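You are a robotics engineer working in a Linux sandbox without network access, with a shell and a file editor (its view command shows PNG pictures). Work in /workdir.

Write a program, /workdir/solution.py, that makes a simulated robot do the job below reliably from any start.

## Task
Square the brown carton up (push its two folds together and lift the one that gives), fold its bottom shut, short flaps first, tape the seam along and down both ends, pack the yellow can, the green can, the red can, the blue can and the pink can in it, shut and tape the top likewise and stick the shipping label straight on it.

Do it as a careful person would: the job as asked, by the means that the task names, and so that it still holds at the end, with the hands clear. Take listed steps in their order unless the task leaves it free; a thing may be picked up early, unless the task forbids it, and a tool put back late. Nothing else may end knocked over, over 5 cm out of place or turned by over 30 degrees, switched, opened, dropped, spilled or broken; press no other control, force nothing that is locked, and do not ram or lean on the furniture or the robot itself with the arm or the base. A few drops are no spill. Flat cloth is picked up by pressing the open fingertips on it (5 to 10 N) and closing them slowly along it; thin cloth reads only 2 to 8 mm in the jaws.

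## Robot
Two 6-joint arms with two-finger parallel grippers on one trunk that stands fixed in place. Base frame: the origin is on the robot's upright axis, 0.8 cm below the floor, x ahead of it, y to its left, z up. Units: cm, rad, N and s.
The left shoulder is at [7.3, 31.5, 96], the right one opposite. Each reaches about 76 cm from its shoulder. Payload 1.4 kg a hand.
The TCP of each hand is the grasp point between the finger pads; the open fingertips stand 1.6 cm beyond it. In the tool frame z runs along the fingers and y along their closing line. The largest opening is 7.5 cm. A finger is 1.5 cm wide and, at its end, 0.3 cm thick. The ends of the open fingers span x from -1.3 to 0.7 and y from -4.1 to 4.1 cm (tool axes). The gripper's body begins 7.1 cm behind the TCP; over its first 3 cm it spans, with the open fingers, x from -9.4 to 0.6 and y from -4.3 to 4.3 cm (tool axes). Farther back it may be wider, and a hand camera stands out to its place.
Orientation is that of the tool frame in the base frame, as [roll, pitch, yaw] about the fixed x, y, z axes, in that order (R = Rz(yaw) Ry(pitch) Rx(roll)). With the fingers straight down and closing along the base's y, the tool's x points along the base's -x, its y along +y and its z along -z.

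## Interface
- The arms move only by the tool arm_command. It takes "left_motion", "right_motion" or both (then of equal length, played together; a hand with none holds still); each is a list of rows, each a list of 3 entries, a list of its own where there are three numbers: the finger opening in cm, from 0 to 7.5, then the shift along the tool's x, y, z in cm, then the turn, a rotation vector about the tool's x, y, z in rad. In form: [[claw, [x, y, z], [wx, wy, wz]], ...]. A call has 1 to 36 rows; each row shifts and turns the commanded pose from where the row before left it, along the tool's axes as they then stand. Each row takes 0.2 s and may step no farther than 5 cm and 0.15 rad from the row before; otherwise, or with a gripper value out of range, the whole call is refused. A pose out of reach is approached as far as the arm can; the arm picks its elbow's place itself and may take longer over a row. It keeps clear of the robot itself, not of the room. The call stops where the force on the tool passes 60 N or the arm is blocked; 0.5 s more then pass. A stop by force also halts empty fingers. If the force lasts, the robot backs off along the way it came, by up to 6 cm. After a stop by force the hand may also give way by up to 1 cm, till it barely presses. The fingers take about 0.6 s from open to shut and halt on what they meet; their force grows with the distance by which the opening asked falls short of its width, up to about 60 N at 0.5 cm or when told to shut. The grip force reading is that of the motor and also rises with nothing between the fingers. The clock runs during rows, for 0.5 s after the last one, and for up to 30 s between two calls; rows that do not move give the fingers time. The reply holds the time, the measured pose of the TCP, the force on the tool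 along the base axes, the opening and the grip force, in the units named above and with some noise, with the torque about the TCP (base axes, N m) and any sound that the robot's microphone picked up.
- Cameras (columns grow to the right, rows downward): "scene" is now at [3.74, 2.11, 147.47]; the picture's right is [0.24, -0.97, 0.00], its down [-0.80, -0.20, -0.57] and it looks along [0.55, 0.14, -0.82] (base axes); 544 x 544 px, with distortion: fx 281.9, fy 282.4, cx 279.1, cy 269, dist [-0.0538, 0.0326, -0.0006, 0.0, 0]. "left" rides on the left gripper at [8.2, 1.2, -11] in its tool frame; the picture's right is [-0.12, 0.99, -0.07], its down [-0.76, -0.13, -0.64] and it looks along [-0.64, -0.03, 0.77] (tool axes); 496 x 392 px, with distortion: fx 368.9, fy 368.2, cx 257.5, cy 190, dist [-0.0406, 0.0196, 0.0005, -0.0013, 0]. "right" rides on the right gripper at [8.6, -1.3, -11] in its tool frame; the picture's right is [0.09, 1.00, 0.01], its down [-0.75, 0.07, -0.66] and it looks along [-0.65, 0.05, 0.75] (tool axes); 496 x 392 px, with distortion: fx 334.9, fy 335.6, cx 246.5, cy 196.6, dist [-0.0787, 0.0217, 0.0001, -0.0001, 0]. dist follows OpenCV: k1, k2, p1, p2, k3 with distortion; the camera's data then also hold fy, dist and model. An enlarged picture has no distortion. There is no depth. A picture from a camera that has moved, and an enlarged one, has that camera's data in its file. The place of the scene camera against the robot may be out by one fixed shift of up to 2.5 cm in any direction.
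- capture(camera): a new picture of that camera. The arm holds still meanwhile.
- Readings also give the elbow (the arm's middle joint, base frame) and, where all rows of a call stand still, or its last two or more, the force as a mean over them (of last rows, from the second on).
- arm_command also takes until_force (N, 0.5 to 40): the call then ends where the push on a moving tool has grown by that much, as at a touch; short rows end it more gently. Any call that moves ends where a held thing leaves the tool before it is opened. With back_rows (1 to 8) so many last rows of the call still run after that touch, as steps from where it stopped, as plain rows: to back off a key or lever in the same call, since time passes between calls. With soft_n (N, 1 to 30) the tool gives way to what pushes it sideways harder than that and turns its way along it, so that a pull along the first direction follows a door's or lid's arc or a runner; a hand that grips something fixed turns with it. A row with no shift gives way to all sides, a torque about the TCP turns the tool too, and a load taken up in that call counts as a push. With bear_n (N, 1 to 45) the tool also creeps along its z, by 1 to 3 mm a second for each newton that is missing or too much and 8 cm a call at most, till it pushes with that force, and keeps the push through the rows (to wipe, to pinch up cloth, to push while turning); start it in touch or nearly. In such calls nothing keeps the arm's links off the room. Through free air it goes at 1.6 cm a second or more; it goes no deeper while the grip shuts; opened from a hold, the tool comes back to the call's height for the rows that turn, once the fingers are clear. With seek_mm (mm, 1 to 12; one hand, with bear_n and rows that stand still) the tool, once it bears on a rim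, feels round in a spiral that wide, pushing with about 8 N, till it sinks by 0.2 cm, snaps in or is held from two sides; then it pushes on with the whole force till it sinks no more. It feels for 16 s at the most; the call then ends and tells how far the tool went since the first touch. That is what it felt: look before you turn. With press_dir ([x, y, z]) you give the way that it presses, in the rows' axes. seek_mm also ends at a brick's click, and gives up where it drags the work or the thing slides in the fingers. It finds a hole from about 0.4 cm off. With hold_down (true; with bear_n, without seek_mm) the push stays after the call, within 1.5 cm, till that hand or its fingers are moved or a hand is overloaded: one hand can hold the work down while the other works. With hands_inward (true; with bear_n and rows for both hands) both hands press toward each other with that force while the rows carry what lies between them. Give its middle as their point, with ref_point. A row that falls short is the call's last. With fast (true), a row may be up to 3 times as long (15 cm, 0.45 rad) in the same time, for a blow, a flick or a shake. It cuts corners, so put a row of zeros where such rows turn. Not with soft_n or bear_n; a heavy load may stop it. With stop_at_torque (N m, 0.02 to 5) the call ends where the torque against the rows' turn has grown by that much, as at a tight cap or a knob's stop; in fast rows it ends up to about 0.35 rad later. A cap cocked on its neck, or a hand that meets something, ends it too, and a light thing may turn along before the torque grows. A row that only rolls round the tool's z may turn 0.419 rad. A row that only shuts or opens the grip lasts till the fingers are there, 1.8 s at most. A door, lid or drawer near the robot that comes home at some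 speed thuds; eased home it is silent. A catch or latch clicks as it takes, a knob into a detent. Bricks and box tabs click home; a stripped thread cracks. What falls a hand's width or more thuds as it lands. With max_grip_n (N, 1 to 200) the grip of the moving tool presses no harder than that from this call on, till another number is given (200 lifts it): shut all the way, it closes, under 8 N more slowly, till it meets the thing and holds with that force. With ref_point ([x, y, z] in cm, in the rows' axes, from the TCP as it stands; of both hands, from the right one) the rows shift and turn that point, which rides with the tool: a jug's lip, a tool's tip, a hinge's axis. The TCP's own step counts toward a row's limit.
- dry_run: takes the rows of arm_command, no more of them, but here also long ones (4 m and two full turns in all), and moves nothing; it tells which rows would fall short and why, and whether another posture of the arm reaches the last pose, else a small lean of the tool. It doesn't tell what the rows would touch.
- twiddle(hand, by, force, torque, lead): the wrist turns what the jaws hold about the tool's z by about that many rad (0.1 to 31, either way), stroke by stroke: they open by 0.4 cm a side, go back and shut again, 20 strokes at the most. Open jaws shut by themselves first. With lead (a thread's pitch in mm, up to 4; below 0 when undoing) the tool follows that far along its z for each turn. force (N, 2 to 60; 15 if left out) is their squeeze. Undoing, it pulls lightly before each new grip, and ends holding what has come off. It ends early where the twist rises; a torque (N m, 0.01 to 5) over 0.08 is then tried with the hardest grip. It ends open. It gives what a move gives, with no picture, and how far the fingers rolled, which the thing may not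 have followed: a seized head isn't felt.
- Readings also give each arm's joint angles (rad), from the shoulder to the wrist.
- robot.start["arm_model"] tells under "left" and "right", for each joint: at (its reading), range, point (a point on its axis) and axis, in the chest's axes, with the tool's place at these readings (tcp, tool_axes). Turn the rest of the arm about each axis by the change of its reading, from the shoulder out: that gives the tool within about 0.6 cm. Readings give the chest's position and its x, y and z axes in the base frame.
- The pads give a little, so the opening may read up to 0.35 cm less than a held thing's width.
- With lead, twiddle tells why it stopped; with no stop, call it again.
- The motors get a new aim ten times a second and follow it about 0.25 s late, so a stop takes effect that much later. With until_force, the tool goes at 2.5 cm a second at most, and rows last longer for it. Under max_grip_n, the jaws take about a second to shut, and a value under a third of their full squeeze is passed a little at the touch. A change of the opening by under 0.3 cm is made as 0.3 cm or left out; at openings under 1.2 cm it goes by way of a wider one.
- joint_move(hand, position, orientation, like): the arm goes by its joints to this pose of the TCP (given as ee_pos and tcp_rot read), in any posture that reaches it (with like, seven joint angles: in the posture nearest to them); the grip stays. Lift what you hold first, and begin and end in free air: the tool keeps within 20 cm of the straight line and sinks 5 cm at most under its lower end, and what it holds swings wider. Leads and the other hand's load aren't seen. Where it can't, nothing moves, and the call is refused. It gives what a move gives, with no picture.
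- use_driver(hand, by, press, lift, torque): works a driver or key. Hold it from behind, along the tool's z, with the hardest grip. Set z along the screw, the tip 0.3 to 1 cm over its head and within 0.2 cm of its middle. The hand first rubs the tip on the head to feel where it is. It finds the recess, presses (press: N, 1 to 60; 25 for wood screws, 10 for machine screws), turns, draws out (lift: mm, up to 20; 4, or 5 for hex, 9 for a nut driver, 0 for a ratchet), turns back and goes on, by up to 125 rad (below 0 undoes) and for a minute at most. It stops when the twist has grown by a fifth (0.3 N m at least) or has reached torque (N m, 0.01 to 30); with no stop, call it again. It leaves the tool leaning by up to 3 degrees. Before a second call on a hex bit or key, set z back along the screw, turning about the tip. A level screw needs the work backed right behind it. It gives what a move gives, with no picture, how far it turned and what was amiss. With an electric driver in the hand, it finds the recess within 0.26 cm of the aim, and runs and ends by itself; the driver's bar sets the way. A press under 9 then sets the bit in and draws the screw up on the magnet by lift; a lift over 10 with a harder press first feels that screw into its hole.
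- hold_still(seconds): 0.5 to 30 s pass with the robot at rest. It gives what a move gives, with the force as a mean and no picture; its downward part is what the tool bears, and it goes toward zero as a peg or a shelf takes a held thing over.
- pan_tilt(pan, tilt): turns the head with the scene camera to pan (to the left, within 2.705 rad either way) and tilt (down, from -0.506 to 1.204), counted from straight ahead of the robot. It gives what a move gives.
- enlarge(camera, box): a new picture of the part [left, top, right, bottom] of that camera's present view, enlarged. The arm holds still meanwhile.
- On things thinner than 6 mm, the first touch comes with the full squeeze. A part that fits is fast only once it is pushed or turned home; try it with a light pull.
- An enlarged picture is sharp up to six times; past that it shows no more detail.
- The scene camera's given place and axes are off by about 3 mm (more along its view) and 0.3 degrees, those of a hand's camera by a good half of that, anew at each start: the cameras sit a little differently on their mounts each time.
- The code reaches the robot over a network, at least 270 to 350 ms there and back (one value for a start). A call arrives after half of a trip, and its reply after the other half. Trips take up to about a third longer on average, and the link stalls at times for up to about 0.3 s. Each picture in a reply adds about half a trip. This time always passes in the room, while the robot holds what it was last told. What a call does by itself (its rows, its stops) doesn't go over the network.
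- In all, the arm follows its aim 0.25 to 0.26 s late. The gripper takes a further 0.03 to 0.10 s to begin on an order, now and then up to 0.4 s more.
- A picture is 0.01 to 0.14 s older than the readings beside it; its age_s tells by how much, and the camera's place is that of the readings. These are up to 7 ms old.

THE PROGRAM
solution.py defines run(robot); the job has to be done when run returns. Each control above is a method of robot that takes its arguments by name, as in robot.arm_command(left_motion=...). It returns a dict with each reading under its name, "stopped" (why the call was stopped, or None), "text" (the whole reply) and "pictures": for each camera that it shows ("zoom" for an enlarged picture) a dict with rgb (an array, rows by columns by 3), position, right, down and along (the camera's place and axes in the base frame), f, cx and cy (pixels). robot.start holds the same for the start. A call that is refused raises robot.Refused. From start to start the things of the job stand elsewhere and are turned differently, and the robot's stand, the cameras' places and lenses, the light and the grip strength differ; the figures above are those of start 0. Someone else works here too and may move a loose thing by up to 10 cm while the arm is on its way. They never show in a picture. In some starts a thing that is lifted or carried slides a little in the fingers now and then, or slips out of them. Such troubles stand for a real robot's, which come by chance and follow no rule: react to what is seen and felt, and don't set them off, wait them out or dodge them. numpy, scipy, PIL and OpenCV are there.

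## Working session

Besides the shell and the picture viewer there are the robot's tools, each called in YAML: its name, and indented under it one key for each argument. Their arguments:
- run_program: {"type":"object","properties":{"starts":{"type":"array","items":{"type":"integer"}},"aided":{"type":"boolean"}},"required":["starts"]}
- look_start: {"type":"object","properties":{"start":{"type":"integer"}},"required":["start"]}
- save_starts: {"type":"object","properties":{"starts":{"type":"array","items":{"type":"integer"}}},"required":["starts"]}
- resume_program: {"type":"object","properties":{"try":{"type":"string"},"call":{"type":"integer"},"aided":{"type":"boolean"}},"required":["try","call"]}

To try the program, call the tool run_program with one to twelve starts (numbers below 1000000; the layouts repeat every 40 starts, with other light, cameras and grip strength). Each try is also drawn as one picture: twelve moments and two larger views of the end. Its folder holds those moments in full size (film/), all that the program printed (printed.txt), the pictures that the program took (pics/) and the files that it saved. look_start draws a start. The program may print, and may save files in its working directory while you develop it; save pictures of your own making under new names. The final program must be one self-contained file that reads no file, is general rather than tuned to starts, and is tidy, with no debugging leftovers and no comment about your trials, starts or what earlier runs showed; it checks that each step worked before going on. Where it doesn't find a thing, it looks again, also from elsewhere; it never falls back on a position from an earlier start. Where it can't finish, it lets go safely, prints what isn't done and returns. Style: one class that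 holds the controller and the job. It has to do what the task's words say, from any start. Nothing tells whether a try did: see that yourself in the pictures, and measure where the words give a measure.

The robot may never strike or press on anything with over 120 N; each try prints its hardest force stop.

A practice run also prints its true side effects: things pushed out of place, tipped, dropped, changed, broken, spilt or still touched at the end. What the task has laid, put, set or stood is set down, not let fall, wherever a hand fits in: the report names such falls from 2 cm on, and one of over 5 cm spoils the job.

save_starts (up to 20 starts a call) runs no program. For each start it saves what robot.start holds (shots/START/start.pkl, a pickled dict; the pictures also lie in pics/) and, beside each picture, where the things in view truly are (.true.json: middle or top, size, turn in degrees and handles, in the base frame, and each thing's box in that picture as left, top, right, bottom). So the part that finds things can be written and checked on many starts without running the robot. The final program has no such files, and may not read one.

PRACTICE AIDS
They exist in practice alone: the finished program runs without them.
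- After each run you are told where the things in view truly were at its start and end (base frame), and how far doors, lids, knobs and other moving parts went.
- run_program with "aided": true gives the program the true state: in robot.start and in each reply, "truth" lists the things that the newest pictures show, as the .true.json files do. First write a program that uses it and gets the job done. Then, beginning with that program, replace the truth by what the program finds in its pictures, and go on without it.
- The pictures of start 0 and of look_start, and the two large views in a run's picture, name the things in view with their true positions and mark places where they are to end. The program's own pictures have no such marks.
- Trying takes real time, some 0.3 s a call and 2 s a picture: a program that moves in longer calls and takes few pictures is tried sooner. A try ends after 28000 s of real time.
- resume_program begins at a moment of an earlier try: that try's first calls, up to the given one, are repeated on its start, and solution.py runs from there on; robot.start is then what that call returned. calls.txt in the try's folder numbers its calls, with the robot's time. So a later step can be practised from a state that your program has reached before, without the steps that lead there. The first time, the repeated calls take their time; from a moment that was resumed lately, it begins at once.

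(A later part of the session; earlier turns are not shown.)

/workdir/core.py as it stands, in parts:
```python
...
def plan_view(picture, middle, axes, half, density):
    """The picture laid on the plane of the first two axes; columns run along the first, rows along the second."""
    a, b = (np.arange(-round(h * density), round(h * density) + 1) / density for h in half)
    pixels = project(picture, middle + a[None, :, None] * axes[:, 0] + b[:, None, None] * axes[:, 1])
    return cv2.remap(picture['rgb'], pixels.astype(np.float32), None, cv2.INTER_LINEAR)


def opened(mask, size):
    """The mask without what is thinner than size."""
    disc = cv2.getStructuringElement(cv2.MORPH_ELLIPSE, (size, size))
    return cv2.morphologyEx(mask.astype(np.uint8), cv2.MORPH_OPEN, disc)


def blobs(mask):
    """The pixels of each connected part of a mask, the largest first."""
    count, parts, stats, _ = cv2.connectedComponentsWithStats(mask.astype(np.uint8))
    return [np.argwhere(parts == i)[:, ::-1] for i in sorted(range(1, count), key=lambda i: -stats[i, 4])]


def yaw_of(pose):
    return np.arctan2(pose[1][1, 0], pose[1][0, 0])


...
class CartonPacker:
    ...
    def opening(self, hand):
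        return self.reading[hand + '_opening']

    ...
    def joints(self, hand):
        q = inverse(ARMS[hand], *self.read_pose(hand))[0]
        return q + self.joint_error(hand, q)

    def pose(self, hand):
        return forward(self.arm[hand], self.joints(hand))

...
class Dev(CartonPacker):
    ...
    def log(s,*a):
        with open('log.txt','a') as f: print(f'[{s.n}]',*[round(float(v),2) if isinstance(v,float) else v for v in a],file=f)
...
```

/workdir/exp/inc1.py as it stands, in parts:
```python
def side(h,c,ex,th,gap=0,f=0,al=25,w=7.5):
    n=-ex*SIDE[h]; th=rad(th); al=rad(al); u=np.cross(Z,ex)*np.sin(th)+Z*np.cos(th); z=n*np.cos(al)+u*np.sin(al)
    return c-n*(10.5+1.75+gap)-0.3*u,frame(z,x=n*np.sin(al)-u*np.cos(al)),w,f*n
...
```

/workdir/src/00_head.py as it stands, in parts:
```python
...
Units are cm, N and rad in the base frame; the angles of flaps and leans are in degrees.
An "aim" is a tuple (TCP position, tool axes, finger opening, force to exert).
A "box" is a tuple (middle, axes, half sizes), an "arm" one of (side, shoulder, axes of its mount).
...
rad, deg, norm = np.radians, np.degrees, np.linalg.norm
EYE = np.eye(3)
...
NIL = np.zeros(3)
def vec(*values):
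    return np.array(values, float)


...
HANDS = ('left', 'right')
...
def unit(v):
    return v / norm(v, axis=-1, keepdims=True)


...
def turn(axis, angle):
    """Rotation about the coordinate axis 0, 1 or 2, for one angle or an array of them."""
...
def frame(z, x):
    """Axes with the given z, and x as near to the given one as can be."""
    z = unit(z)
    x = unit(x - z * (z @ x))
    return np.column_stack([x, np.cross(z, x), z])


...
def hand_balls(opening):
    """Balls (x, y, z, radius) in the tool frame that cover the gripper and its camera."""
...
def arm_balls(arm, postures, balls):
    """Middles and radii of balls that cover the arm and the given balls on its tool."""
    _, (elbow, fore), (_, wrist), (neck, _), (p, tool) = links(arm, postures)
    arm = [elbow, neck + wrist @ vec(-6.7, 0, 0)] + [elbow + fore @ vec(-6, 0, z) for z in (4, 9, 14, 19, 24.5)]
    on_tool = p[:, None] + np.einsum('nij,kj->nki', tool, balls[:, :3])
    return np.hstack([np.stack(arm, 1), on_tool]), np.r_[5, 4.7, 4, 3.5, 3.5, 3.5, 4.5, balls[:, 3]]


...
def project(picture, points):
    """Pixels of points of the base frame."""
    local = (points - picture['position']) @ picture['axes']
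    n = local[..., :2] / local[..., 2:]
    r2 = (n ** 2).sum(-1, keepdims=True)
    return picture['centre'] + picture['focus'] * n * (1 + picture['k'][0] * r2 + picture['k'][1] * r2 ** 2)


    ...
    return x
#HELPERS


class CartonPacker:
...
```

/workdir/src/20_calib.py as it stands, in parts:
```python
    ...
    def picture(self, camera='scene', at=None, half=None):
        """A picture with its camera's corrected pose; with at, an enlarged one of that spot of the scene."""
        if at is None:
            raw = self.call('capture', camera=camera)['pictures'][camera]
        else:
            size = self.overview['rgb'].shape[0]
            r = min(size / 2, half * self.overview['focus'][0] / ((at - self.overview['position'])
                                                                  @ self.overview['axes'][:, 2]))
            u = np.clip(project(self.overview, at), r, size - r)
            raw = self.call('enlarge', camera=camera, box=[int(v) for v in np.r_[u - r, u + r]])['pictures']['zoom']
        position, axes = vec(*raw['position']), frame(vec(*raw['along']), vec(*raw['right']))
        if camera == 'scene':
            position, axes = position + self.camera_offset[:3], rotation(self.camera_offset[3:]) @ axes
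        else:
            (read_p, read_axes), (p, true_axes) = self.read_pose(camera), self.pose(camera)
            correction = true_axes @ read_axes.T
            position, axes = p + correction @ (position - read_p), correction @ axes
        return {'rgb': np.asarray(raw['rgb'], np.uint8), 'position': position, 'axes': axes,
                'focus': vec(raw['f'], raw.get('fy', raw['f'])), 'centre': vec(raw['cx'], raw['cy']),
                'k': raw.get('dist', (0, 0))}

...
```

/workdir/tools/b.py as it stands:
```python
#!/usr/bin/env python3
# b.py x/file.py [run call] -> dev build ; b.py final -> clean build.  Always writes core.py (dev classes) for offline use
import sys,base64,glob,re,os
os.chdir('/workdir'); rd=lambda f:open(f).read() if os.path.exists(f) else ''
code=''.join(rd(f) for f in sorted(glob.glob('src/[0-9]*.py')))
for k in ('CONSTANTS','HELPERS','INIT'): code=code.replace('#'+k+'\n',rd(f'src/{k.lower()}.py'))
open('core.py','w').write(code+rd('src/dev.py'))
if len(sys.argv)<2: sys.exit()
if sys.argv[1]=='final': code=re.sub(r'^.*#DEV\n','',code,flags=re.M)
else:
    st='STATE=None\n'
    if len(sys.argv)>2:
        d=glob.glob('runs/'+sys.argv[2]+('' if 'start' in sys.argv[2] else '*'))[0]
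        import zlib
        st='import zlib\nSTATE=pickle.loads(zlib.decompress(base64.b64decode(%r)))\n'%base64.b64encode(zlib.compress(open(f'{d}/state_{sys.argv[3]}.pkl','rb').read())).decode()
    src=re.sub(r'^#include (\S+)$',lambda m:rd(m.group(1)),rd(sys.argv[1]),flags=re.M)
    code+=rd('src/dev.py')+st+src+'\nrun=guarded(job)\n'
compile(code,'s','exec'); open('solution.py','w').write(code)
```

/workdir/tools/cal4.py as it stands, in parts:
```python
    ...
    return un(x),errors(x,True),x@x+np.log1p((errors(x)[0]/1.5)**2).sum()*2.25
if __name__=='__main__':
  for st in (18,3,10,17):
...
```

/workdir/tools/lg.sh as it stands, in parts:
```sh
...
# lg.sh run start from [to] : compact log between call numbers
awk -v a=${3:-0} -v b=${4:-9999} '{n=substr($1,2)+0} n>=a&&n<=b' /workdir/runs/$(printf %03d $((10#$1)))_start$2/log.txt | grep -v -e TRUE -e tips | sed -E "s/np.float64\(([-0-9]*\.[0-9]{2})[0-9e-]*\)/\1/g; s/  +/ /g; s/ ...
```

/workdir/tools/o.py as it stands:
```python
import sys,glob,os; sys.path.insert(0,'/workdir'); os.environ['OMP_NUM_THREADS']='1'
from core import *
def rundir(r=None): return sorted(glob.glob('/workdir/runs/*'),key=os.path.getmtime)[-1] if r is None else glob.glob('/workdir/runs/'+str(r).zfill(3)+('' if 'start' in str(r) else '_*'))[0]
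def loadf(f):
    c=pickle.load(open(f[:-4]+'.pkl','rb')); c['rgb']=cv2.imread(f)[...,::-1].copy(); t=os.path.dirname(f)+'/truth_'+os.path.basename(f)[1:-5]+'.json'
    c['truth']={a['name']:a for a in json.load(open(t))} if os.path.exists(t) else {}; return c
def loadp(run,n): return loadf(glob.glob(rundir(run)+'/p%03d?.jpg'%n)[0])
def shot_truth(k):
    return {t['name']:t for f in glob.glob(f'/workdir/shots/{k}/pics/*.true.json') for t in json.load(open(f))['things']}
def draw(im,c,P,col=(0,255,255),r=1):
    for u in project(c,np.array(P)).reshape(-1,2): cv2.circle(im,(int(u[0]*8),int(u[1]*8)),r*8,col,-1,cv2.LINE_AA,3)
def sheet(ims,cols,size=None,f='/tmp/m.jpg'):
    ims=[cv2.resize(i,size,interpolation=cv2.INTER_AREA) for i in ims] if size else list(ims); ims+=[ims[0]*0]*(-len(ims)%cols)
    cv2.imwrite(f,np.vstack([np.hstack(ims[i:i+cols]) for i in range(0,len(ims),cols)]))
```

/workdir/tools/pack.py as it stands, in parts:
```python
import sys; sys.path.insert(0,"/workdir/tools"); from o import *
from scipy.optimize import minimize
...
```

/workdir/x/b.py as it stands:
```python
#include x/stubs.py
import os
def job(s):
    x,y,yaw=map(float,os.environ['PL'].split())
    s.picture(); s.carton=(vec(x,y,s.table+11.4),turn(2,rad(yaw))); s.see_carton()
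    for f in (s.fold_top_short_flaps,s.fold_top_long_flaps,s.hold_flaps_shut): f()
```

View /tmp/m.jpg

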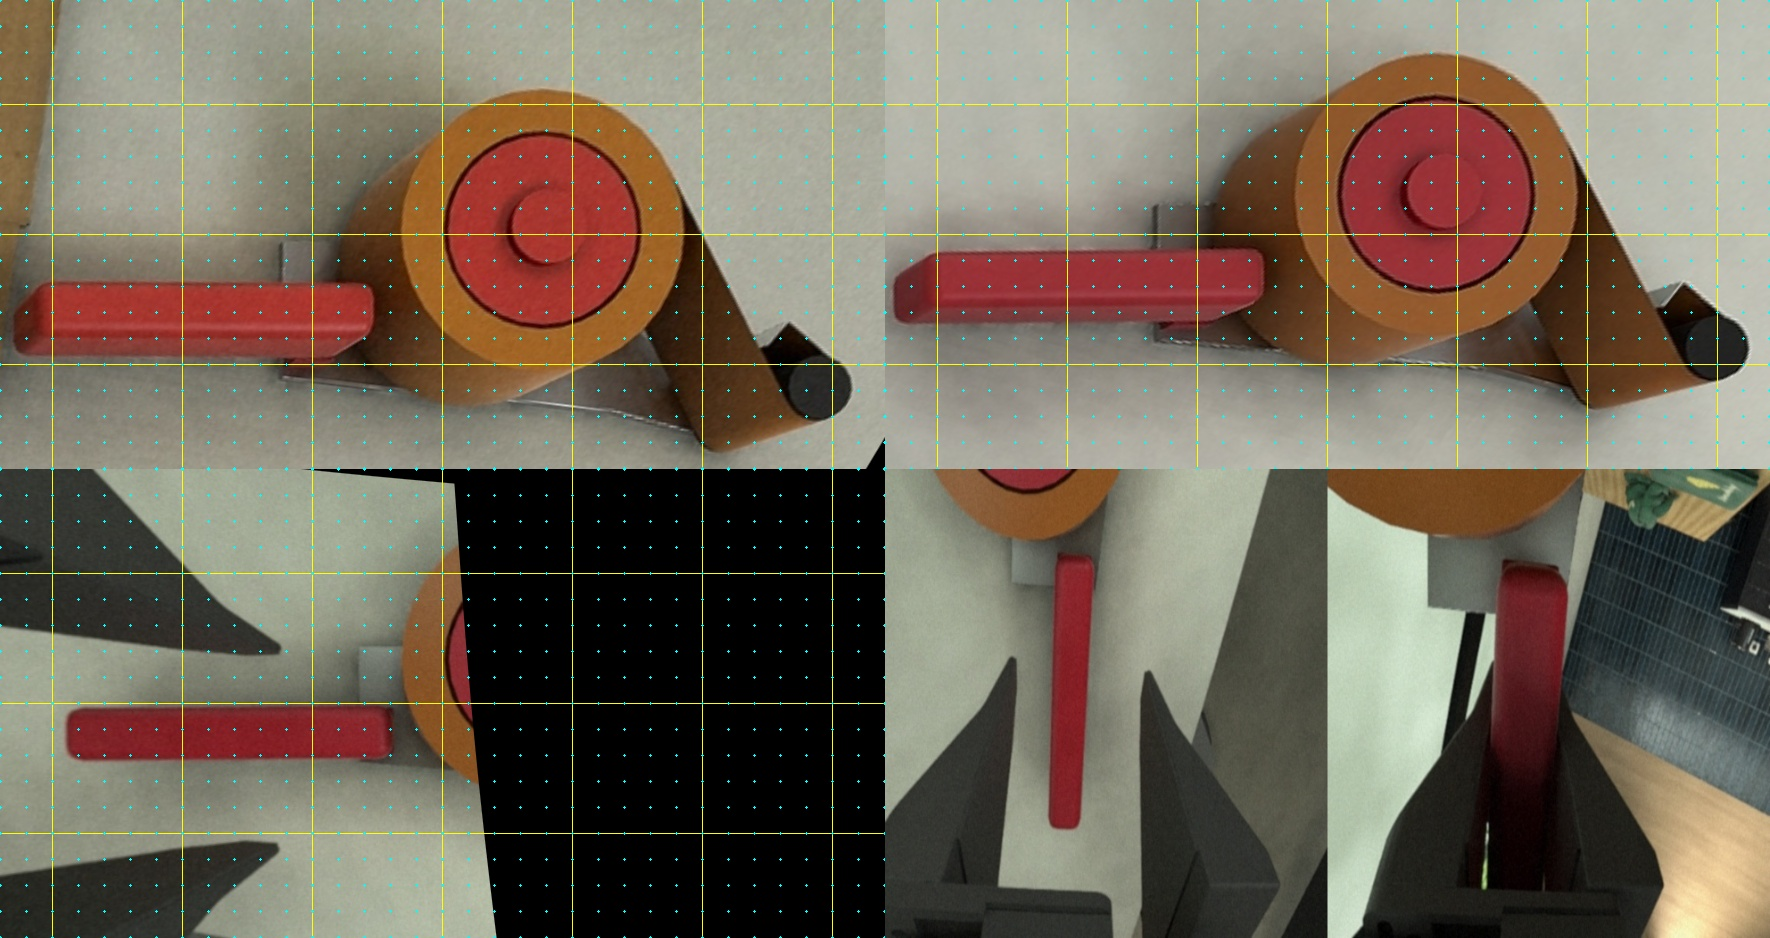

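```bash
cd /workdir && cat > src/constants.py <<'E'

# Looks, against the colour of the table: least and most hue, saturation and brightness
LOOKS = {'card': ((8, 0.24, -1), (46, 2, 9)), 'tape': ((16, 0.5, -1), (42, 2, 9)),
         'yellow': ((37, 0.4, -1), (72, 2, 9)), 'green': ((95, 0.24, -1), (170, 2, 9)),
         'red': ((-14, 0.42, -1), (19, 2, 9)), 'blue': ((200, 0.3, -1), (255, 2, 9)),
         'pink': ((-65, 0.17, -1), (-5, 0.55, 9)), 'black': ((-99, -1, -1), (999, 2, 0.48)),
         'white': ((-99, -1, 0.6), (999, 0.22, 9))}

# The carton. Its frame has x along the seam and lies in the middle of the upper rim; while the carton is
# flat or on its side, it lies on the table under the middle of the lower long wall.
LENGTH, WIDTH, HEIGHT, FLAP, BOARD = 21.2, 15.2, 11.1, 7.5, 0.37

# The cans: x and y in the carton, and the heading, tilt and lean that keep the hand off the upright flaps
SLOTS = {'yellow': (6.8, -3.6, 180, 44, 11), 'green': (-0.2, -3.6, 180, -3, 11), 'red': (-7, -3.6, 180, -3, 11),
         'blue': (3.9, 3.9, 90, 3, 0), 'pink': (-3.9, 3.9, 90, 3, 0)}

# The tape gun. Its frame lies in its middle, with x along the handle toward the roll.
GUN_ROLLER, GUN_ROLL, GUN_GRIP = vec(14.15, -5.05, 0), vec(3.4, 0.85, 0), vec(-6.2, -1.75, -0.7)
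GUN_PARTS = {'gun handle': (vec(-9.3, -1.75, 0), vec(6.05, 1.1, 1.7)), 'gun roll': (GUN_ROLL, vec(5.1, 5.1, 2.9)),
             'gun nose': (vec(11.5, -3.5, 0), vec(3.8, 2.8, 2.9))}
GUN_BALLS = np.array([(-14, -1.75, 0, 1.6), (-11, -1.75, 0, 1.6), (13, -4, 0, 3), (9.5, -3, 0, 3)]
                     + [(3.4 + 3 * np.cos(a), 0.85 + 3 * np.sin(a), 0, 3) for a in np.arange(6) * np.pi / 3])

# The shipping label. Its frame lies in its middle, with x from the free end toward the feeder.
LABEL, FEEDER, FEEDER_MIDDLE = vec(11.4, 7.6, 0), vec(11.8, 12, 7.5), vec(2.55, 0, -3.75)
E
cat > src/shapes.py <<'E'


def corners(box):
    return box[0] + np.array(list(product((-1, 1), repeat=3))) * box[2] @ box[1].T


def drum(*rings):
    """Points on rings (radius, height) about the z axis."""
    return np.vstack([turn(2, np.arange(24) * np.pi / 12) @ vec(radius, 0, height) for radius, height in rings])


def laid(pose, parts):
    """A shape put at a pose. A shape lists convex parts as (points, look); later ones hide earlier ones."""
    return [(pose[0] + points @ pose[1].T, look) for points, look in parts]


def carton_shape(pose, depth, shear, flaps, eye):
    """The walls below the rim and the flaps (at -x, +x, -y and +y) above it, as seen from a point."""
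    across, sides = turn(2, rad(shear)) @ X, []
    for k, (way, angle) in enumerate(zip((-1, 1, -1, 1), rad(flaps))):
        hinge, half = (X * LENGTH / 2, across * WIDTH / 2) if k < 2 else (across * WIDTH / 2, -X * LENGTH / 2)
        out = way * unit(np.cross(half, Z))
        for rank, bend, reach in ((0, 0, -depth), (2 - k // 2, angle, FLAP)):
            along, normal = np.cos(bend) * Z - np.sin(bend) * out, np.cos(bend) * out + np.sin(bend) * Z
            middle = way * hinge + along * reach / 2 - (rank == 2) * BOARD * Z
            facing = normal @ ((eye - pose[0]) @ pose[1] - middle) > 0
            sides.append((3 + (rank + 1) % 3 if facing else rank,
                          corners((middle, np.c_[half, along, normal], vec(1, reach / 2, BOARD / 2)))))
    return laid(pose, [(points, 'card') for _, points in sorted(sides, key=lambda side: side[0])])


def can_shape(top, axis, radius, height, eye):
    parts = [(drum((0.8 * radius, -height), (radius, -0.92 * height), (radius, -0.67 * height)), None),
             (drum((radius, -0.67 * height), (radius, -0.15 * height), (0.8 * radius, -0.04 * height)), 'paint'),
             (drum((0.82 * radius, -0.04 * height), (0.82 * radius, 0)), None)]
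    return laid((top, frame(axis, X + 0.1 * Z)), parts[::1 if axis @ (eye - top) > -height / 2 else -1])


def gun_shape(pose):
    roll, roller = drum((5.35, -2.4), (5.35, 2.4)), drum((1.2, -2.4), (1.2, 2.4))
    run = np.array([(x, y, z) for x, y in ((8, 3.6), (13.1, -5.6)) for z in (-2.4, 2.4)])
    middle, half = GUN_PARTS['gun handle']
    return laid(pose, [(GUN_ROLLER + roller, None), (run, 'tape'), (GUN_ROLLER + roller[24:], 'black'),
                       (GUN_ROLL + roll, 'tape'), (corners((middle, EYE, half)), 'red'),
                       (GUN_ROLL + roll[24:], 'tape'), (GUN_ROLL + drum((3.7, 2.4)), 'red')])


def label_shape(pose):
    """The feeder and the label."""
    return laid(pose, [(corners((FEEDER_MIDDLE, EYE, FEEDER / 2)), 'black'), (corners((NIL, EYE, LABEL / 2)), 'white')])


def likeness(tints, look):
    """From -1 to 1, how much each pixel has a look; a dark one tells little of a colour."""
    least, most = LOOKS[look]
    margin = np.clip((np.minimum(tints - least, most - tints) / (4, 0.07, 0.12)).min(2), -1, 1)
    return np.float32(margin if look == 'black' else margin * np.clip(tints[..., 2] / 0.4, 0, 1) ** 2)


def around(guess, reach, step):
    """The guess, and copies of it with its first two numbers spread over a disc."""
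    line = np.arange(-reach, reach + 0.1, step)
    return [guess] + [np.r_[guess[:2] + shift, guess[2:]] for shift in product(line, line) if norm(shift) <= reach]


def climb(score, x, steps):
    """Pattern search for the highest score near x."""
    best, ways = score(x), np.diag(steps)[np.flatnonzero(steps)]
    for scale in 0.5 ** np.arange(6):
        for _ in range(12):
            start = x
            for k in range(len(ways) + 1):
                way = scale * ways[k] if k < len(ways) else x - start
                for trial in (x + way, x - way):
                    if (value := score(trial)) > best:
                        best, x = value, trial
                        break
            if x is start:
                break
    return x
E
python3 - <<'E'
import sys; sys.path.insert(0,'/workdir/tools'); from ed import *
sub('00_head.py','#HELPERS\n','#HELPERS\n#SHAPES\n')
sub('tools/b.py',"'HELPERS','INIT'","'HELPERS','SHAPES','INIT'")
E
cat > src/30_eyes.py <<'E'

    # ------------------------------------------------------------------ finding things

    def shades(self, picture):
        """The picture against the table's colour, and its hue, saturation and brightness."""
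        white = self.white
        if picture['camera'] != 'scene':
            pixels = picture['rgb'][:240:4, ::4].reshape(-1, 3)
            pale = pixels.min(1) > 0.7 * np.maximum(pixels.max(1), np.percentile(pixels, 60))
            white = np.median(pixels[pale] if pale.any() else pixels, axis=0)
        shade = cv2.GaussianBlur(np.float32(picture['rgb'] / (white + 1)), (0, 0), 1)
        tints = cv2.cvtColor(shade, cv2.COLOR_RGB2HSV)
        tints[..., 0] = (tints[..., 0] + 90) % 360 - 90
        return shade, tints

    def unhidden(self, picture, boxes):
        """1 where the picture shows neither the arms nor any of the boxes, else 0."""
        mask = np.ones(picture['rgb'].shape[:2], np.float32)
        for hand in HANDS:
            load = [self.held[hand]['balls']] if self.held[hand] and picture['camera'] != hand else []
            points, radii = arm_balls(self.arm[hand], self.joints(hand)[None],
                                      np.vstack([hand_balls(self.opening(hand)), *load]))
            for point, radius in zip(points[0], radii):
                depth = (point - picture['position']) @ picture['axes'][:, 2]
                if depth > max(2 * radius, 0.6 * norm(point - picture['position'])):
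                    cv2.circle(mask, project(picture, point).astype(int), int(picture['focus'][0] * radius / depth), 0, -1)
        for box in boxes:
            cv2.fillConvexPoly(mask, cv2.convexHull(np.int32(project(picture, corners(box)))), 0)
        return mask

    def match(self, picture, shape, guesses, steps, paint=None, behind=()):
        """Fits shape(numbers) to the picture by its looks and edges, from the best of the guesses.

        What the picture does not tell stays as in the first guess. Also gives the share of the shape that is borne out.
        """
        def drawn(x):
            canvas, looks = np.zeros(clear.shape, np.uint8), [None]
            for points, look in shape(x):
                looks.append(paint if look == 'paint' else look)
                if ((points - picture['position']) @ picture['axes'][:, 2]).min() > 3:
                    outline = cv2.convexHull(np.int32(np.clip(8 * project(picture, points), -3e4, 3e4)))
                    cv2.fillConvexPoly(canvas, outline, len(looks) - 1, shift=4)
            for look in set(looks) - {None} - set(signs):
                signs[look] = likeness(tints[::2, ::2], look) * clear
            tables = {look: np.uint8([part == look for part in looks] + [0] * (256 - len(looks))) for look in signs}
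            return canvas, [(signs[look], cv2.LUT(canvas, table)) for look, table in tables.items()]

        def total(values, mask):
            return cv2.mean(values, mask)[0] * cv2.countNonZero(mask)

        def score(x):
            canvas, regions = drawn(x)
            edges = (total(slopes[0], cv2.absdiff(canvas[1:], canvas[:-1]))
                     + total(slopes[1], cv2.absdiff(canvas[:, 1:], canvas[:, :-1])))
            return (sum(total(*region) for region in regions) / density ** 2 + self.EW * edges / density
                    - 0.5 * np.log1p(((x - guesses[0]) / np.maximum(steps, 1e-3)) ** 2).sum())

        (shade, tints), clear, signs = self.shades(picture), self.unhidden(picture, behind)[::2, ::2], {}
        slopes = [np.minimum(norm(np.diff(np.log(shade[::2, ::2] + 0.2), axis=k), axis=2) / self.ES, 1) for k in (0, 1)]
        slopes = [(cv2.GaussianBlur(s, (0, 0), 0.8) - cv2.blur(s, (15, 15))) * clear[:len(s), :s.shape[1]] for s in slopes]
        density = picture['focus'][0] / norm(shape(guesses[0])[0][0][0] - picture['position']) / 2
        best = climb(score, max(guesses, key=score), steps)
        regions = drawn(best)[1]
        self.last_match = picture, drawn(best)[0], clear, score(best)  #DEV
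        return best, (sum(total(np.maximum(sign, 0), mask) for sign, mask in regions)
                      / (1 + sum(total(np.abs(sign) + 0.03, mask) for sign, mask in regions)))
    EW, ES = 0.4, 0.25  #DEV

    def spots(self, look, height, size):
        """Places on the table where the overview has most of a look, at a height and in patches of about a size."""
        signs = self.overview | {'rgb': np.maximum(likeness(self.shades(self.overview)[1], look), 0)}
        view = cv2.GaussianBlur(plan_view(signs, vec(55, 0, self.table + height), EYE, (40, 85), 2), (0, 0), size)
        peaks = np.argwhere((view == cv2.dilate(view, np.ones((15, 15)))) & (view > 0.04))
        peaks = [peak[::-1] / 2 + vec(15, -85) for peak in sorted(peaks, key=lambda peak: -view[tuple(peak)])]
        return [peak for peak in peaks if self.inside_table(peak) > -2]

    def find_table_outline(self):
        """The hull of the plain, table-coloured parts of the overview; the place of work keeps off its edge."""
        view = plan_view(self.overview, vec(55, 0, self.table), EYE, (40, 85), 2).astype(np.float32)
        shade = np.log((cv2.GaussianBlur(view, (0, 0), 1) + 10) / (self.white + 10))
        change = cv2.morphologyEx(shade, cv2.MORPH_GRADIENT, np.ones((3, 3))).max(2)
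        plain = opened((change < 0.1) & (np.ptp(shade, axis=2) < 0.12) & (shade.mean(2) > -0.45), 5)
        parts = [pixels / 2 + vec(15, -85) for pixels in blobs(plain)]
        parts = [part for part in parts if (abs(part - vec(52, 0)) < vec(14, 40)).all(1).sum() > 20]
        self.table_outline = cv2.convexHull(np.vstack(parts).astype(np.float32))
        self.bench = vec(41 + np.clip(11 - self.inside_table((41, 3)), 0, 2.5), 0, self.table)

    def inside_table(self, point):
        return cv2.pointPolygonTest(self.table_outline, (float(point[0]), float(point[1])), True)

    def shape_of_carton(self, numbers):
        """From its place (three numbers), yaw, shear and the four flaps' angles."""
        p, axes, shear, eye = numbers[:3], turn(2, numbers[3]), numbers[4], self.overview['position']
        if self.stance == 'lying':
            rim = turn(1, -rad(shear)) @ X * WIDTH / 2 + vec(0, -HEIGHT / 2, BOARD / 2)
            return carton_shape((p + axes @ rim, axes @ turn(0, np.pi / 2)), HEIGHT + FLAP, shear, numbers[5:], eye)
        return carton_shape((p, axes), p[2] - self.table, shear, numbers[5:], eye)
E
python3 - <<'E'
import sys; sys.path.insert(0,'/workdir/tools'); from ed import *
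sub('20_calib.py',"'k': raw.get('dist', (0, 0))}","'k': raw.get('dist', (0, 0)), 'camera': camera}")
E
cat >> tools/o.py <<'E'
def offline(c,f=None):
    "a Dev with the state of a saved picture"
    s=Dev.__new__(Dev); s.__dict__.update(c['state']); s.joints=lambda h:c['q'][h]; s.opening=lambda h:c['w'][h]; s.overview=c; s.log=lambda *a:None
    c.setdefault('camera','scene' if c['rgb'].shape[0]==c['rgb'].shape[1] else min(HANDS,key=lambda h:norm(s.pose(h)[0]-c['position'])))
    return s
def overlay(s,text=''):
    c,canvas,clear,_=s.last_match; im=np.clip(c['rgb'][...,::-1]*1.3,0,255).astype(np.uint8); k=cv2.resize(canvas,im.shape[1::-1],interpolation=0)
    im[cv2.resize(clear,im.shape[1::-1],interpolation=0)==0,0]=120
    im[:-1,:-1][(k[1:,:-1]!=k[:-1,:-1])|(k[:-1,1:]!=k[:-1,:-1])]=(0,255,0); cv2.putText(im,text,(5,30),0,1,(0,255,255),2); return im
def lognums(d,key): return [int(l[1:l.index(']')]) for l in open(d+'/log.txt') if key in l]
E
python3 tools/b.py; cat > tools/tc.py <<'E'
# carton finder against truth on saved pictures:  tc.py run [n...]
import sys; sys.path.insert(0,"/workdir/tools"); from o import *
import re
def one(d,ns=None,verbose=True):
    ims=[]; out=[]
    for l in open(d+'/log.txt'):
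        if '   carton' not in l: continue
        n=int(l[1:l.index(']')]); f=f'{d}/p{n:03d}z.jpg'
        if not os.path.exists(f) or ns and n not in ns: continue
        t=vec(*map(float,re.findall(r'-?\d+\.?\d*',l.split('carton')[1])[:9])); c=loadf(f); s=offline(c)
        g=np.r_[s.carton[0],yaw_of(s.carton),s.shear,s.flaps]; t0=time.time()
        x,sh=s.match(c,s.shape_of_carton,around(g,10,2.5),vec(1,1,0,0.06,5,*[10*(s.stance!='lying')]*4))
        e=x-t; e[3]=(deg(x[3])-t[3]+180)%360-180
        if s.stance=='upright': e[4]=x[4]-(180-t[4])
        out.append(np.r_[n,e[[0,1,3,4,5,6,7,8]],sh]); ims.append(overlay(s,str(n)))
    return np.array(out),ims
if __name__=='__main__':
    t0=time.time(); out,ims=one(rundir(sys.argv[1]),[int(a) for a in sys.argv[2:]])
    for o in out: print(int(o[0]),'%.1f %.1f'%tuple(o[1:3]),*o[3:9].round().astype(int),'%.2f'%o[9],end=' | ')
    print((time.time()-t0)/len(out)); sheet(ims,min(len(ims),4 if len(ims)<13 else 8),(440,440) if len(ims)<13 else (236,236))
E
rm -f /tmp/m.jpg; python3 tools/tc.py 085_start55
```

```text
105 0.8 0.1 1 -5 0 0 0 0 0.95 | 110 0.5 0.1 1 0 0 0 0 0 0.95 | 113 0.7 0.1 2 -5 0 0 0 0 0.96 | 118 0.5 0.4 0 0 0 0 0 0 0.95 | 124 0.5 0.0 -1 2 0 0 0 0 0.95 | 127 0.5 -0.1 -1 2 0 0 0 0 0.94 | 134 0.6 0.1 0 0 0 0 -1 0 0.92 | 137 0.7 -0.1 1 -1 -2 1 -2 -1 0.94 | 145 0.7 0.2 -1 1 1 0 11 0 0.94 | 148 0.6 0.1 0 0 0 2 12 0 0.93 | 158 0.8 0.0 0 0 1 1 9 0 0.94 | 162 0.7 -0.0 0 0 17 18 -2 0 0.95 | 165 0.6 0.0 0 0 0 -3 17 -1 0.95 | 168 0.6 0.0 0 0 -8 -9 10 -1 0.95 | 171 0.6 0.1 0 1 0 4 22 -1 0.90 | 177 0.5 0.2 1 -1 -1 -4 -1 2 0.90 | 180 0.5 0.1 1 0 -1 -2 0 -1 0.94 | 185 0.5 0.4 2 -2 -1 -4 -4 1 0.95 | 190 0.3 0.3 0 -3 -2 -5 -3 -1 0.95 | 197 0.4 0.2 1 -2 -2 0 1 -3 0.93 | 199 0.6 0.2 0 -1 0 -1 4 -3 0.93 | 238 0.4 0.2 1 -2 0 5 -4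 -2 0.96 | 247 0.6 0.3 0 -2 34 2 89 2 0.95 | 250 0.6 0.3 1 -2 36 1 68 1 0.94 | 256 0.7 0.3 1 -1 60 2 54 2 0.95 | 264 0.8 0.2 1 0 60 4 58 2 0.95 | 272 0.6 0.3 0 -2 48 0 68 2 0.90 | 281 0.7 0.2 0 0 61 2 43 1 0.92 | 289 0.6 0.2 1 -1 20 2 -3 2 0.93 | 305 0.6 0.3 1 -1 20 2 -3 2 0.93 | 313 0.7 0.2 1 -1 -3 2 -3 1 0.91 | 320 0.6 0.2 1 -1 -2 2 -2 1 0.90 | 328 0.7 0.3 1 -1 -2 2 -3 2 0.89 | 343 0.7 0.3 1 -1 -2 2 -3 1 0.91 | 351 0.7 0.3 1 -1 -3 2 -3 1 0.88 | 354 0.6 0.3 1 -1 -2 2 -2 2 0.90 | 360 0.6 0.3 1 -1 -2 1 -2 1 0.89 | 363 0.5 0.2 2 0 0 2 -4 1 0.90 | 373 0.2 -0.2 1 1 0 0 19 -2 0.81 | 377 1.0 0.0 0 -2 5 6 1 0 0.80 | 382 0.4 -0.1 -1 -2 -3 -4 2 -1 0.74 | 386 0.4 -0.1 0 -3 -3 0 2 -1 0.88 | 394 0.5 0.1 0 0 1 0 1 0 0.94 | 399 0.6 0.1 0 0 1 0 -3 -2 0.94 | 401 0.7 -0.0 -1 0 2 0 -9 -7 0.90 | 411 0.7 0.2 0 -1 0 0 3 -1 0.92 | 451 0.5 0.1 0 1 4 0 1 1 0.95 | 458 0.5 0.1 0 -1 -2 0 3 7 0.95 | 466 -0.3 0.2 -1 -3 0 0 2 3 0.77 | 492 0.7 0.1 0 0 30 -6 88 2 0.88 | 0.2257087516784668
```

```bash
cd /workdir && rm -f /tmp/m.jpg; python3 tools/tc.py 085_start55 113 145 162 168 171 247 256 492
```

```text
113 0.7 0.1 2 -5 0 0 0 0 0.96 | 145 0.7 0.2 -1 1 1 0 11 0 0.94 | 162 0.7 -0.0 0 0 17 18 -2 0 0.95 | 168 0.6 0.0 0 0 -8 -9 10 -1 0.95 | 171 0.6 0.1 0 1 0 4 22 -1 0.90 | 247 0.6 0.3 0 -2 34 2 89 2 0.95 | 256 0.7 0.3 1 -1 60 2 54 2 0.95 | 492 0.7 0.1 0 0 30 -6 88 2 0.88 | 0.26023828983306885
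```

View /tmp/m.jpg

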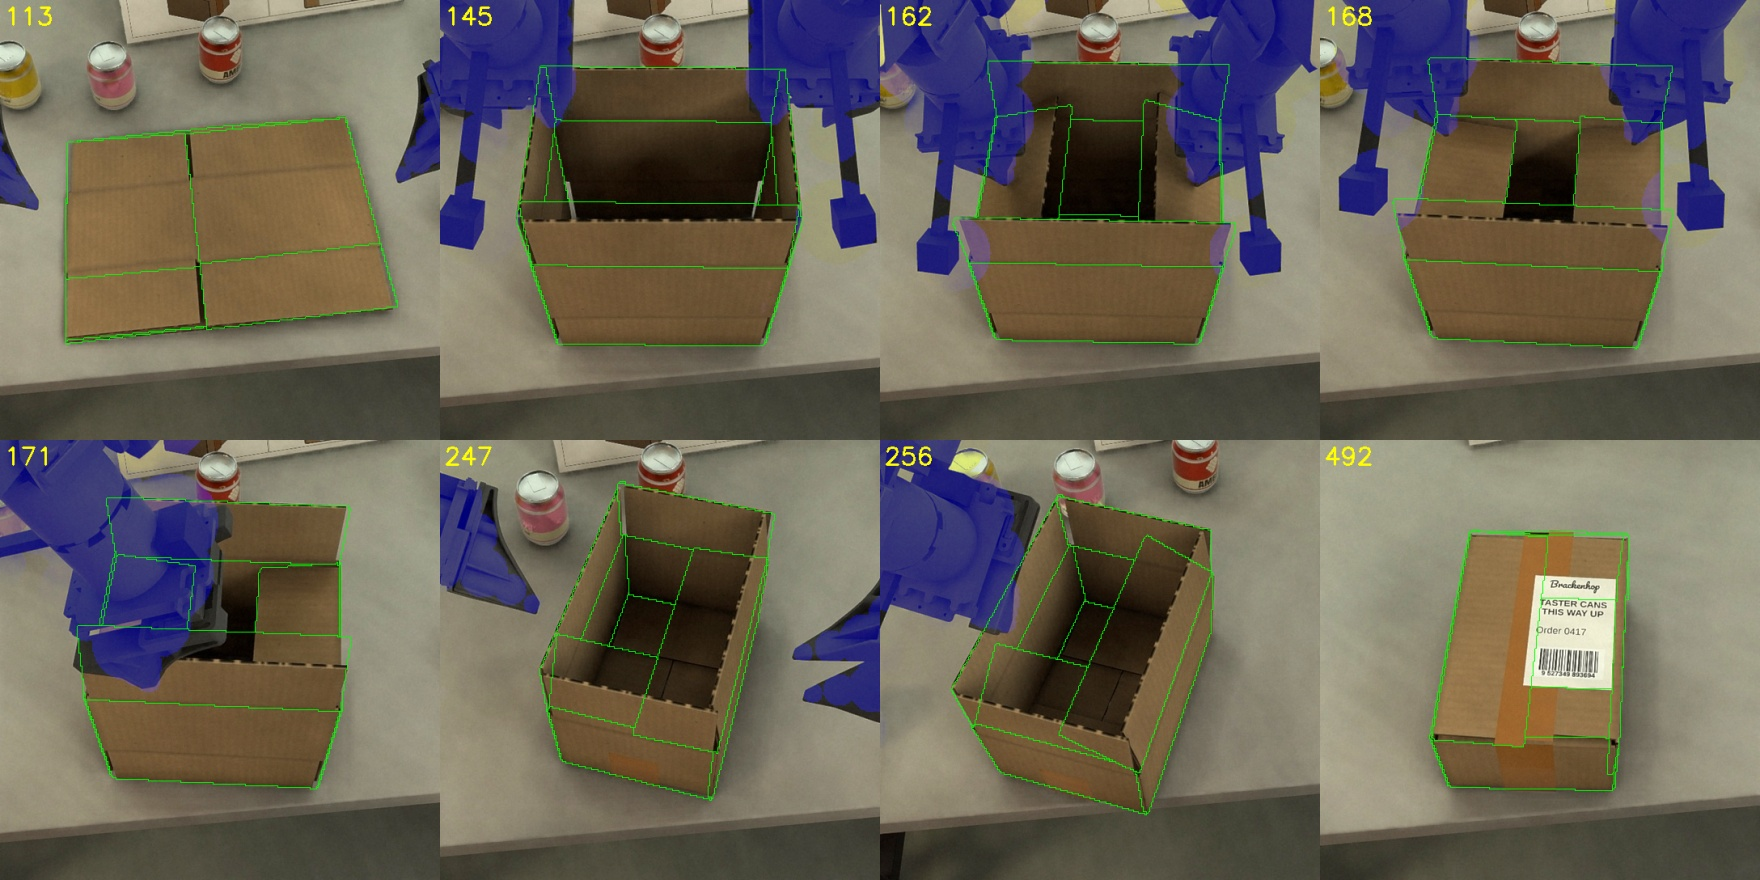

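```bash
cd /workdir && python3 - <<'E'
import sys; sys.path.insert(0,'/workdir/tools'); from ed import *
sub('30_eyes.py',"""        slopes = [(cv2.GaussianBlur(s, (0, 0), 0.8) - cv2.blur(s, (15, 15))) * clear[:len(s), :s.shape[1]] for s in slopes]
""","""        slopes = [(s - np.median(s)) * clear[:len(s), :s.shape[1]] for s in slopes]
        slopes = [cv2.GaussianBlur(s, (0, 0), 0.8) + cv2.GaussianBlur(s, (0, 0), 4) for s in slopes]
""","- 0.5 * np.log1p","- self.PW * np.log1p","EW, ES = 0.4, 0.25","EW, ES, PW = 0.4, 0.25, 0.5")
sub('shapes.py',"for scale in 0.5 ** np.arange(6):","for scale in (0.4, 2, 1, 0.5, 0.25, 0.12, 0.06, 0.03):")
E
python3 tools/b.py; cat > tools/tc.py <<'E'
# carton finder against truth on saved pictures:  tc.py run [n...]   |  tc.py all
import sys; sys.path.insert(0,"/workdir/tools"); from o import *
import re; cv2.setNumThreads(1)
for k in ('EW','ES','PW'):
    if k in os.environ: setattr(Dev,k,float(os.environ[k]))
def one(d,ns=None):
    ims=[]; out=[]; off=None; rng=np.random.default_rng(0)
    L=[]
    for l in open(d+'/log.txt'):
        if '   carton' not in l: continue
        n=int(l[1:l.index(']')]); f=f'{d}/p{n:03d}z.jpg'
        if os.path.exists(f): L.append((n,f,vec(*map(float,re.findall(r'-?\d+\.?\d*',l.split('carton')[1])[:9]))))
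    lv=lognums(d,'level')
    if not lv: return np.zeros((0,10)),[],NIL
    n,f,t=[a for a in L if a[0]<lv[0]][-1]; c=loadf(f); s=offline(c); g=t.copy(); g[3]=rad(g[3])
    off=s.match(c,s.shape_of_carton,[g],vec(1,1,1,0.06,0,0,0,0,0))[0][:3]-t[:3]
    for n,f,t in L:
        if ns and n not in ns: continue
        c=loadf(f); s=offline(c); s.table+=off[2]
        g=np.r_[s.carton[0]+off+rng.normal(size=3)*(.3,.3,0),yaw_of(s.carton),180-s.shear if s.stance=='upright' else s.shear,s.flaps]
        x,sh=s.match(c,s.shape_of_carton,around(g,10,2.5),vec(1,1,0,0.06,5*(s.shear>5),*[10*(s.stance!='lying')]*4))
        e=x-t; e[:3]-=off; e[3]=(deg(x[3])-t[3]+180)%360-180
        if s.stance=='upright': e[4]=x[4]-(180-t[4])
        out.append(np.r_[n,e[[0,1,3,4,5,6,7,8]],sh]); ims.append(overlay(s,str(n)) if ns else 0)
    return np.array(out),ims,off
def show(o): print(int(o[0]),'%.1f %.1f'%tuple(o[1:3]),*o[3:9].round().astype(int),'%.2f'%o[9],end=' | ')
if __name__=='__main__':
  if sys.argv[1]=='all':
    from multiprocessing import Pool
    ds=sorted(glob.glob('runs/08[45]_*')); R=Pool(2).map(one,ds)
    for d,(out,_,off) in zip(ds,R):
        if len(out) and 'Q' not in os.environ:
            print(d[5:],off,'med',np.median(out[:,1:3],0),end=': ')
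            for o in out:
                if (abs(o[1:9])>(.7,.7,3.5,5,12,12,12,12)).any() or o[9]<.7: show(o)
            print()
    A=np.vstack([r[0] for r in R])[:,1:9]; print(len(A),'mean',A.mean(0),'\nsd',A.std(0),'\n95',np.percentile(abs(A),95,axis=0))
  else:
    ims=[]
    for a in sys.argv[1:]:
        r,ns=a.split(':'); out,im,_=one(rundir(r),[int(n) for n in ns.split(',')]); ims+=im
        for o in out: show(o)
    sheet(ims,min(len(ims),4),(440,440))
E
time python3 tools/tc.py all | cut -c1-420
```

```text
084_start41 [ 0.64 -0.09 -0.36] med [0.26 0.02]: 173 0.4 0.5 1 2 67 71 12 -10 0.95 | 176 1.5 -0.1 2 -1 98 97 22 -47 0.96 | 179 1.4 0.3 1 -1 99 96 4 -48 0.96 | 182 1.4 0.5 1 2 102 94 8 -49 0.96 | 
084_start43 [ 0.77 -0.   -0.16] med [ 0.23 -0.05]: 146 -0.7 -0.0 0 1 68 65 39 -20 0.95 | 149 1.1 -0.2 0 -2 90 97 1 -47 0.96 | 152 1.0 -0.1 1 -2 95 96 14 -48 0.96 | 155 1.0 -0.0 2 -2 86 95 23 -49 0.96 | 
084_start44 [ 0.4  -0.4  -0.34] med [-0.05  0.07]: 
084_start45 [ 0.55  0.12 -0.31] med [ 0.01 -0.06]: 
084_start46 [-0.43  0.12 -0.53] med [0.09 0.  ]: 255 0.2 -0.2 0 0 57 0 -2 -1 0.95 | 258 0.3 -0.1 0 1 54 0 -3 0 0.94 | 264 0.1 0.1 1 0 61 0 12 0 0.95 | 272 -0.0 0.0 1 0 61 -1 57 -1 0.94 | 280 0.1 0.0 0 0 70 -1 31 -1 0.90 | 287 0.1 0.0 0 0 64 0 18 -1 0.92 | 295 0.1 0.0 0 0 25 0 -2 -1 0.91 | 310 0.1 0.0 0 0 35 -1 -2 -1 0.91 | 360 0.1 -0.1 1 -1 23 0 -4 -1 0.79 | 364 -2.4 0.5 -2 -1 171 1 -3 2 0.72 | 369 -0.2 0.1 0 -3 20 4
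084_start48 [ 0.27  0.16 -0.21] med [-0.09 -0.04]: 166 -0.5 0.1 0 1 68 68 22 -12 0.95 | 169 -0.6 -0.1 0 0 93 98 12 -44 0.96 | 172 -0.7 -0.1 0 0 94 96 19 -57 0.96 | 175 -1.2 0.1 1 1 95 95 25 -54 0.96 | 
084_start49 [-0.61  0.21 -0.43] med [0.02 0.02]: 
084_start50 [-0.58  0.19 -0.56] med [-0.06 -0.  ]: 
084_start53 [-0.1   0.24 -0.76] med [0.   0.12]: 
084_start60 [ 0.7  -0.22 -0.21] med [ 0.01 -0.07]: 162 -0.3 0.1 0 1 69 72 18 -10 0.95 | 165 -1.3 -0.1 0 0 114 115 18 -46 0.96 | 168 -1.7 0.2 0 2 100 94 24 -49 0.95 | 171 -1.8 -0.2 -3 0 94 98 30 -57 0.95 | 
085_start41 [ 0.71 -0.06 -0.61] med [0.05 0.03]: 128 0.3 -0.9 1 6 0 0 0 0 0.95 | 131 0.9 0.1 1 1 0 0 0 0 0.96 | 137 -1.1 -0.0 1 -6 0 0 0 0 0.92 | 
085_start43 [ 0.9   0.12 -0.44] med [ 0.06 -0.07]: 237 0.1 -0.1 1 0 0 1 5 13 0.96 | 249 -0.1 -2.3 -3 2 56 -4 12 3 0.93 | 252 0.1 -0.4 -1 2 55 0 3 0 0.93 | 254 0.0 -0.2 0 2 51 -1 1 -1 0.94 | 260 0.2 0.0 0 0 60 0 21 0 0.95 | 268 0.2 -0.0 0 0 65 0 20 1 0.95 | 276 0.1 -0.1 0 0 64 1 19 0 0.92 | 283 0.1 -0.1 0 0 65 1 20 0 0.94 | 291 -0.0 0.0 0 -1 38 -2 -2 1 0.92 | 306 0.0 0.0 0 -1 39 -1 -2 1 0.92 | 383 -0.1 0.1 -3 2 -2 -3 
085_start44 [ 0.31 -0.24 -0.16] med [-0.03 -0.03]: 111 0.3 -1.0 1 7 0 0 0 0 0.96 | 
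085_start46 [-0.4   0.16 -0.8 ] med [ 0.07 -0.14]: 118 0.2 -0.9 1 9 0 0 0 0 0.96 | 188 -0.3 -1.8 -15 10 -10 -14 107 12 0.86 | 193 1.7 -2.1 2 0 -15 -1 -35 96 0.92 | 
085_start49 [-0.58  0.12 -0.4 ] med [ 0.16 -0.01]: 174 0.2 -0.0 1 0 31 52 -1 -1 0.95 | 177 0.2 -0.0 0 0 34 49 -1 -2 0.95 | 180 0.2 0.0 0 0 22 -1 -1 -2 0.96 | 
085_start51 [ 0.4   0.   -0.16] med [0.08 0.08]: 174 0.2 0.1 0 1 11 13 -1 -1 0.96 | 199 -0.0 -0.1 0 0 -21 -4 1 -3 0.96 | 257 0.2 0.1 0 0 46 2 -3 1 0.95 | 260 0.1 0.0 0 0 48 1 -2 0 0.94 | 266 0.2 0.1 0 -1 67 1 -2 0 0.95 | 276 0.1 0.2 0 -1 3 0 68 2 0.94 | 284 0.1 0.1 1 -1 62 0 21 0 0.91 | 299 0.2 0.0 1 0 61 2 22 0 0.93 | 307 0.1 0.2 1 -1 33 1 -2 1 0.92 | 314 0.1 0.2 1 -1 35 1 -2 1 0.92 | 378 -2.6 1.0 0 -4 72 -16 -12 3 
085_start53 [ 0.15  0.4  -0.92] med [ 0.04 -0.04]: 
085_start54 [ 1.69  0.06 -0.39] med [ 0.06 -0.24]: 158 0.3 -0.3 0 0 0 26 -4 0 0.93 | 195 -0.6 -1.4 -2 4 -8 -4 184 -8 0.93 | 200 1.3 1.6 9 -8 -10 -10 -12 3 0.93 | 
085_start55 [ 0.64  0.22 -0.3 ] med [ 0.02 -0.04]: 165 0.1 -0.1 -1 1 19 7 -1 -2 0.95 | 247 0.2 -0.0 0 -1 34 2 -3 1 0.95 | 250 -0.0 0.0 0 -2 39 -1 -3 1 0.94 | 256 0.2 0.1 1 0 64 2 -3 2 0.95 | 264 0.0 -0.1 1 0 62 1 -2 1 0.94 | 272 0.2 0.0 0 0 66 2 13 1 0.91 | 281 0.2 -0.1 0 0 60 2 14 1 0.93 | 289 -0.0 0.0 1 -1 22 0 -2 1 0.92 | 305 0.1 0.0 1 -1 21 1 -2 1 0.93 | 394 0.0 -0.0 0 1 0 21 3 0 0.95 | 401 0.1 -0.0 0 0 -1 1 -14 
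350 mean [ 0.04 -0.08  0.13  0.19  9.99  4.78  3.07 -1.51] 
sd [ 0.37  0.48  1.14  1.6  26.69 20.59 19.03 11.83] 
95 [ 0.69  0.44  1.44  2.96 67.9  50.91 20.77 12.14]
real	0m44.109s
user	1m19.406s
sys	0m0.161s
```

```bash
cd /workdir && for d in runs/08[45]_*; do echo -n "${d:5} $(grep -h ' level' $d/log.txt | sed -E 's/np.float64\(([-0-9]*\.[0-9]{2})[0-9e-]*\)/\1/g; s/.*left.: //; s/.right.: //') "; done; echo; cat > /tmp/d.py <<'E'
import sys; sys.path.insert(0,"/workdir/tools"); from o import *
import core
c=loadp('085_start55',256); s=offline(c); s.table-=.3
g=np.r_[s.carton[0]+vec(.64,.22,-.3),yaw_of(s.carton),180-s.shear,s.flaps]
x,_=s.match(c,s.shape_of_carton,[g],vec(1,1,0,.06,5,0,0,0,0))
def cl(score,x,steps):
    for a in range(-10,80,5): y=x.copy(); y[5]=a; print(a,round(score(y)-score(x),1),end=' | ')
    return x
core.climb=cl
s.match(c,s.shape_of_carton,[x],vec(1,1,0,.06,5,10,0,0,0))
sh,t=s.shades(c); sl=[np.minimum(norm(np.diff(np.log(sh[::2, ::2] + 0.2), axis=k), axis=2) / .25, 1)[:271,:271] for k in (0, 1)]
sheet([overlay(s),cv2.cvtColor(np.uint8(127*(sl[0]+sl[1])),8),cv2.cvtColor(np.uint8(127+127*likeness(t,'card')),8)],3,(544,544))
E
rm -f /tmp/m.jpg; python3 /tmp/d.py
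```

```text
084_start41 0.04, -0.07} 084_start43 0.17, 0.08} 084_start44 0.19, 4.34} 084_start45 0.10, 4.46} 084_start46 0.07, 0.32} 084_start48 0.05, 0.02} 084_start49 0.19, 3.56} 084_start50 0.13, 4.18} 084_start53 5.14, 0.01} 084_start60 0.22, 0.14} 085_start41 -0.00, -0.11} 085_start43 0.24, 0.08} 085_start44 0.08, 0.12} 085_start46 0.09, 0.16} 085_start49 0.26, 0.44} 085_start51 0.16, 0.29} 085_start52  085_start53 0.05, 0.10} 085_start54 0.06, -0.21} 085_start55 0.15, 0.03} 
-10 -24.5 | -5 -14.1 | 0 0.6 | 5 0.7 | 10 1.3 | 15 2.9 | 20 4.5 | 25 6.3 | 30 7.8 | 35 9.2 | 40 10.6 | 45 11.5 | 50 12.4 | 55 13.0 | 60 13.4 | 65 13.4 | 70 13.3 | 75 13.1 | 
```

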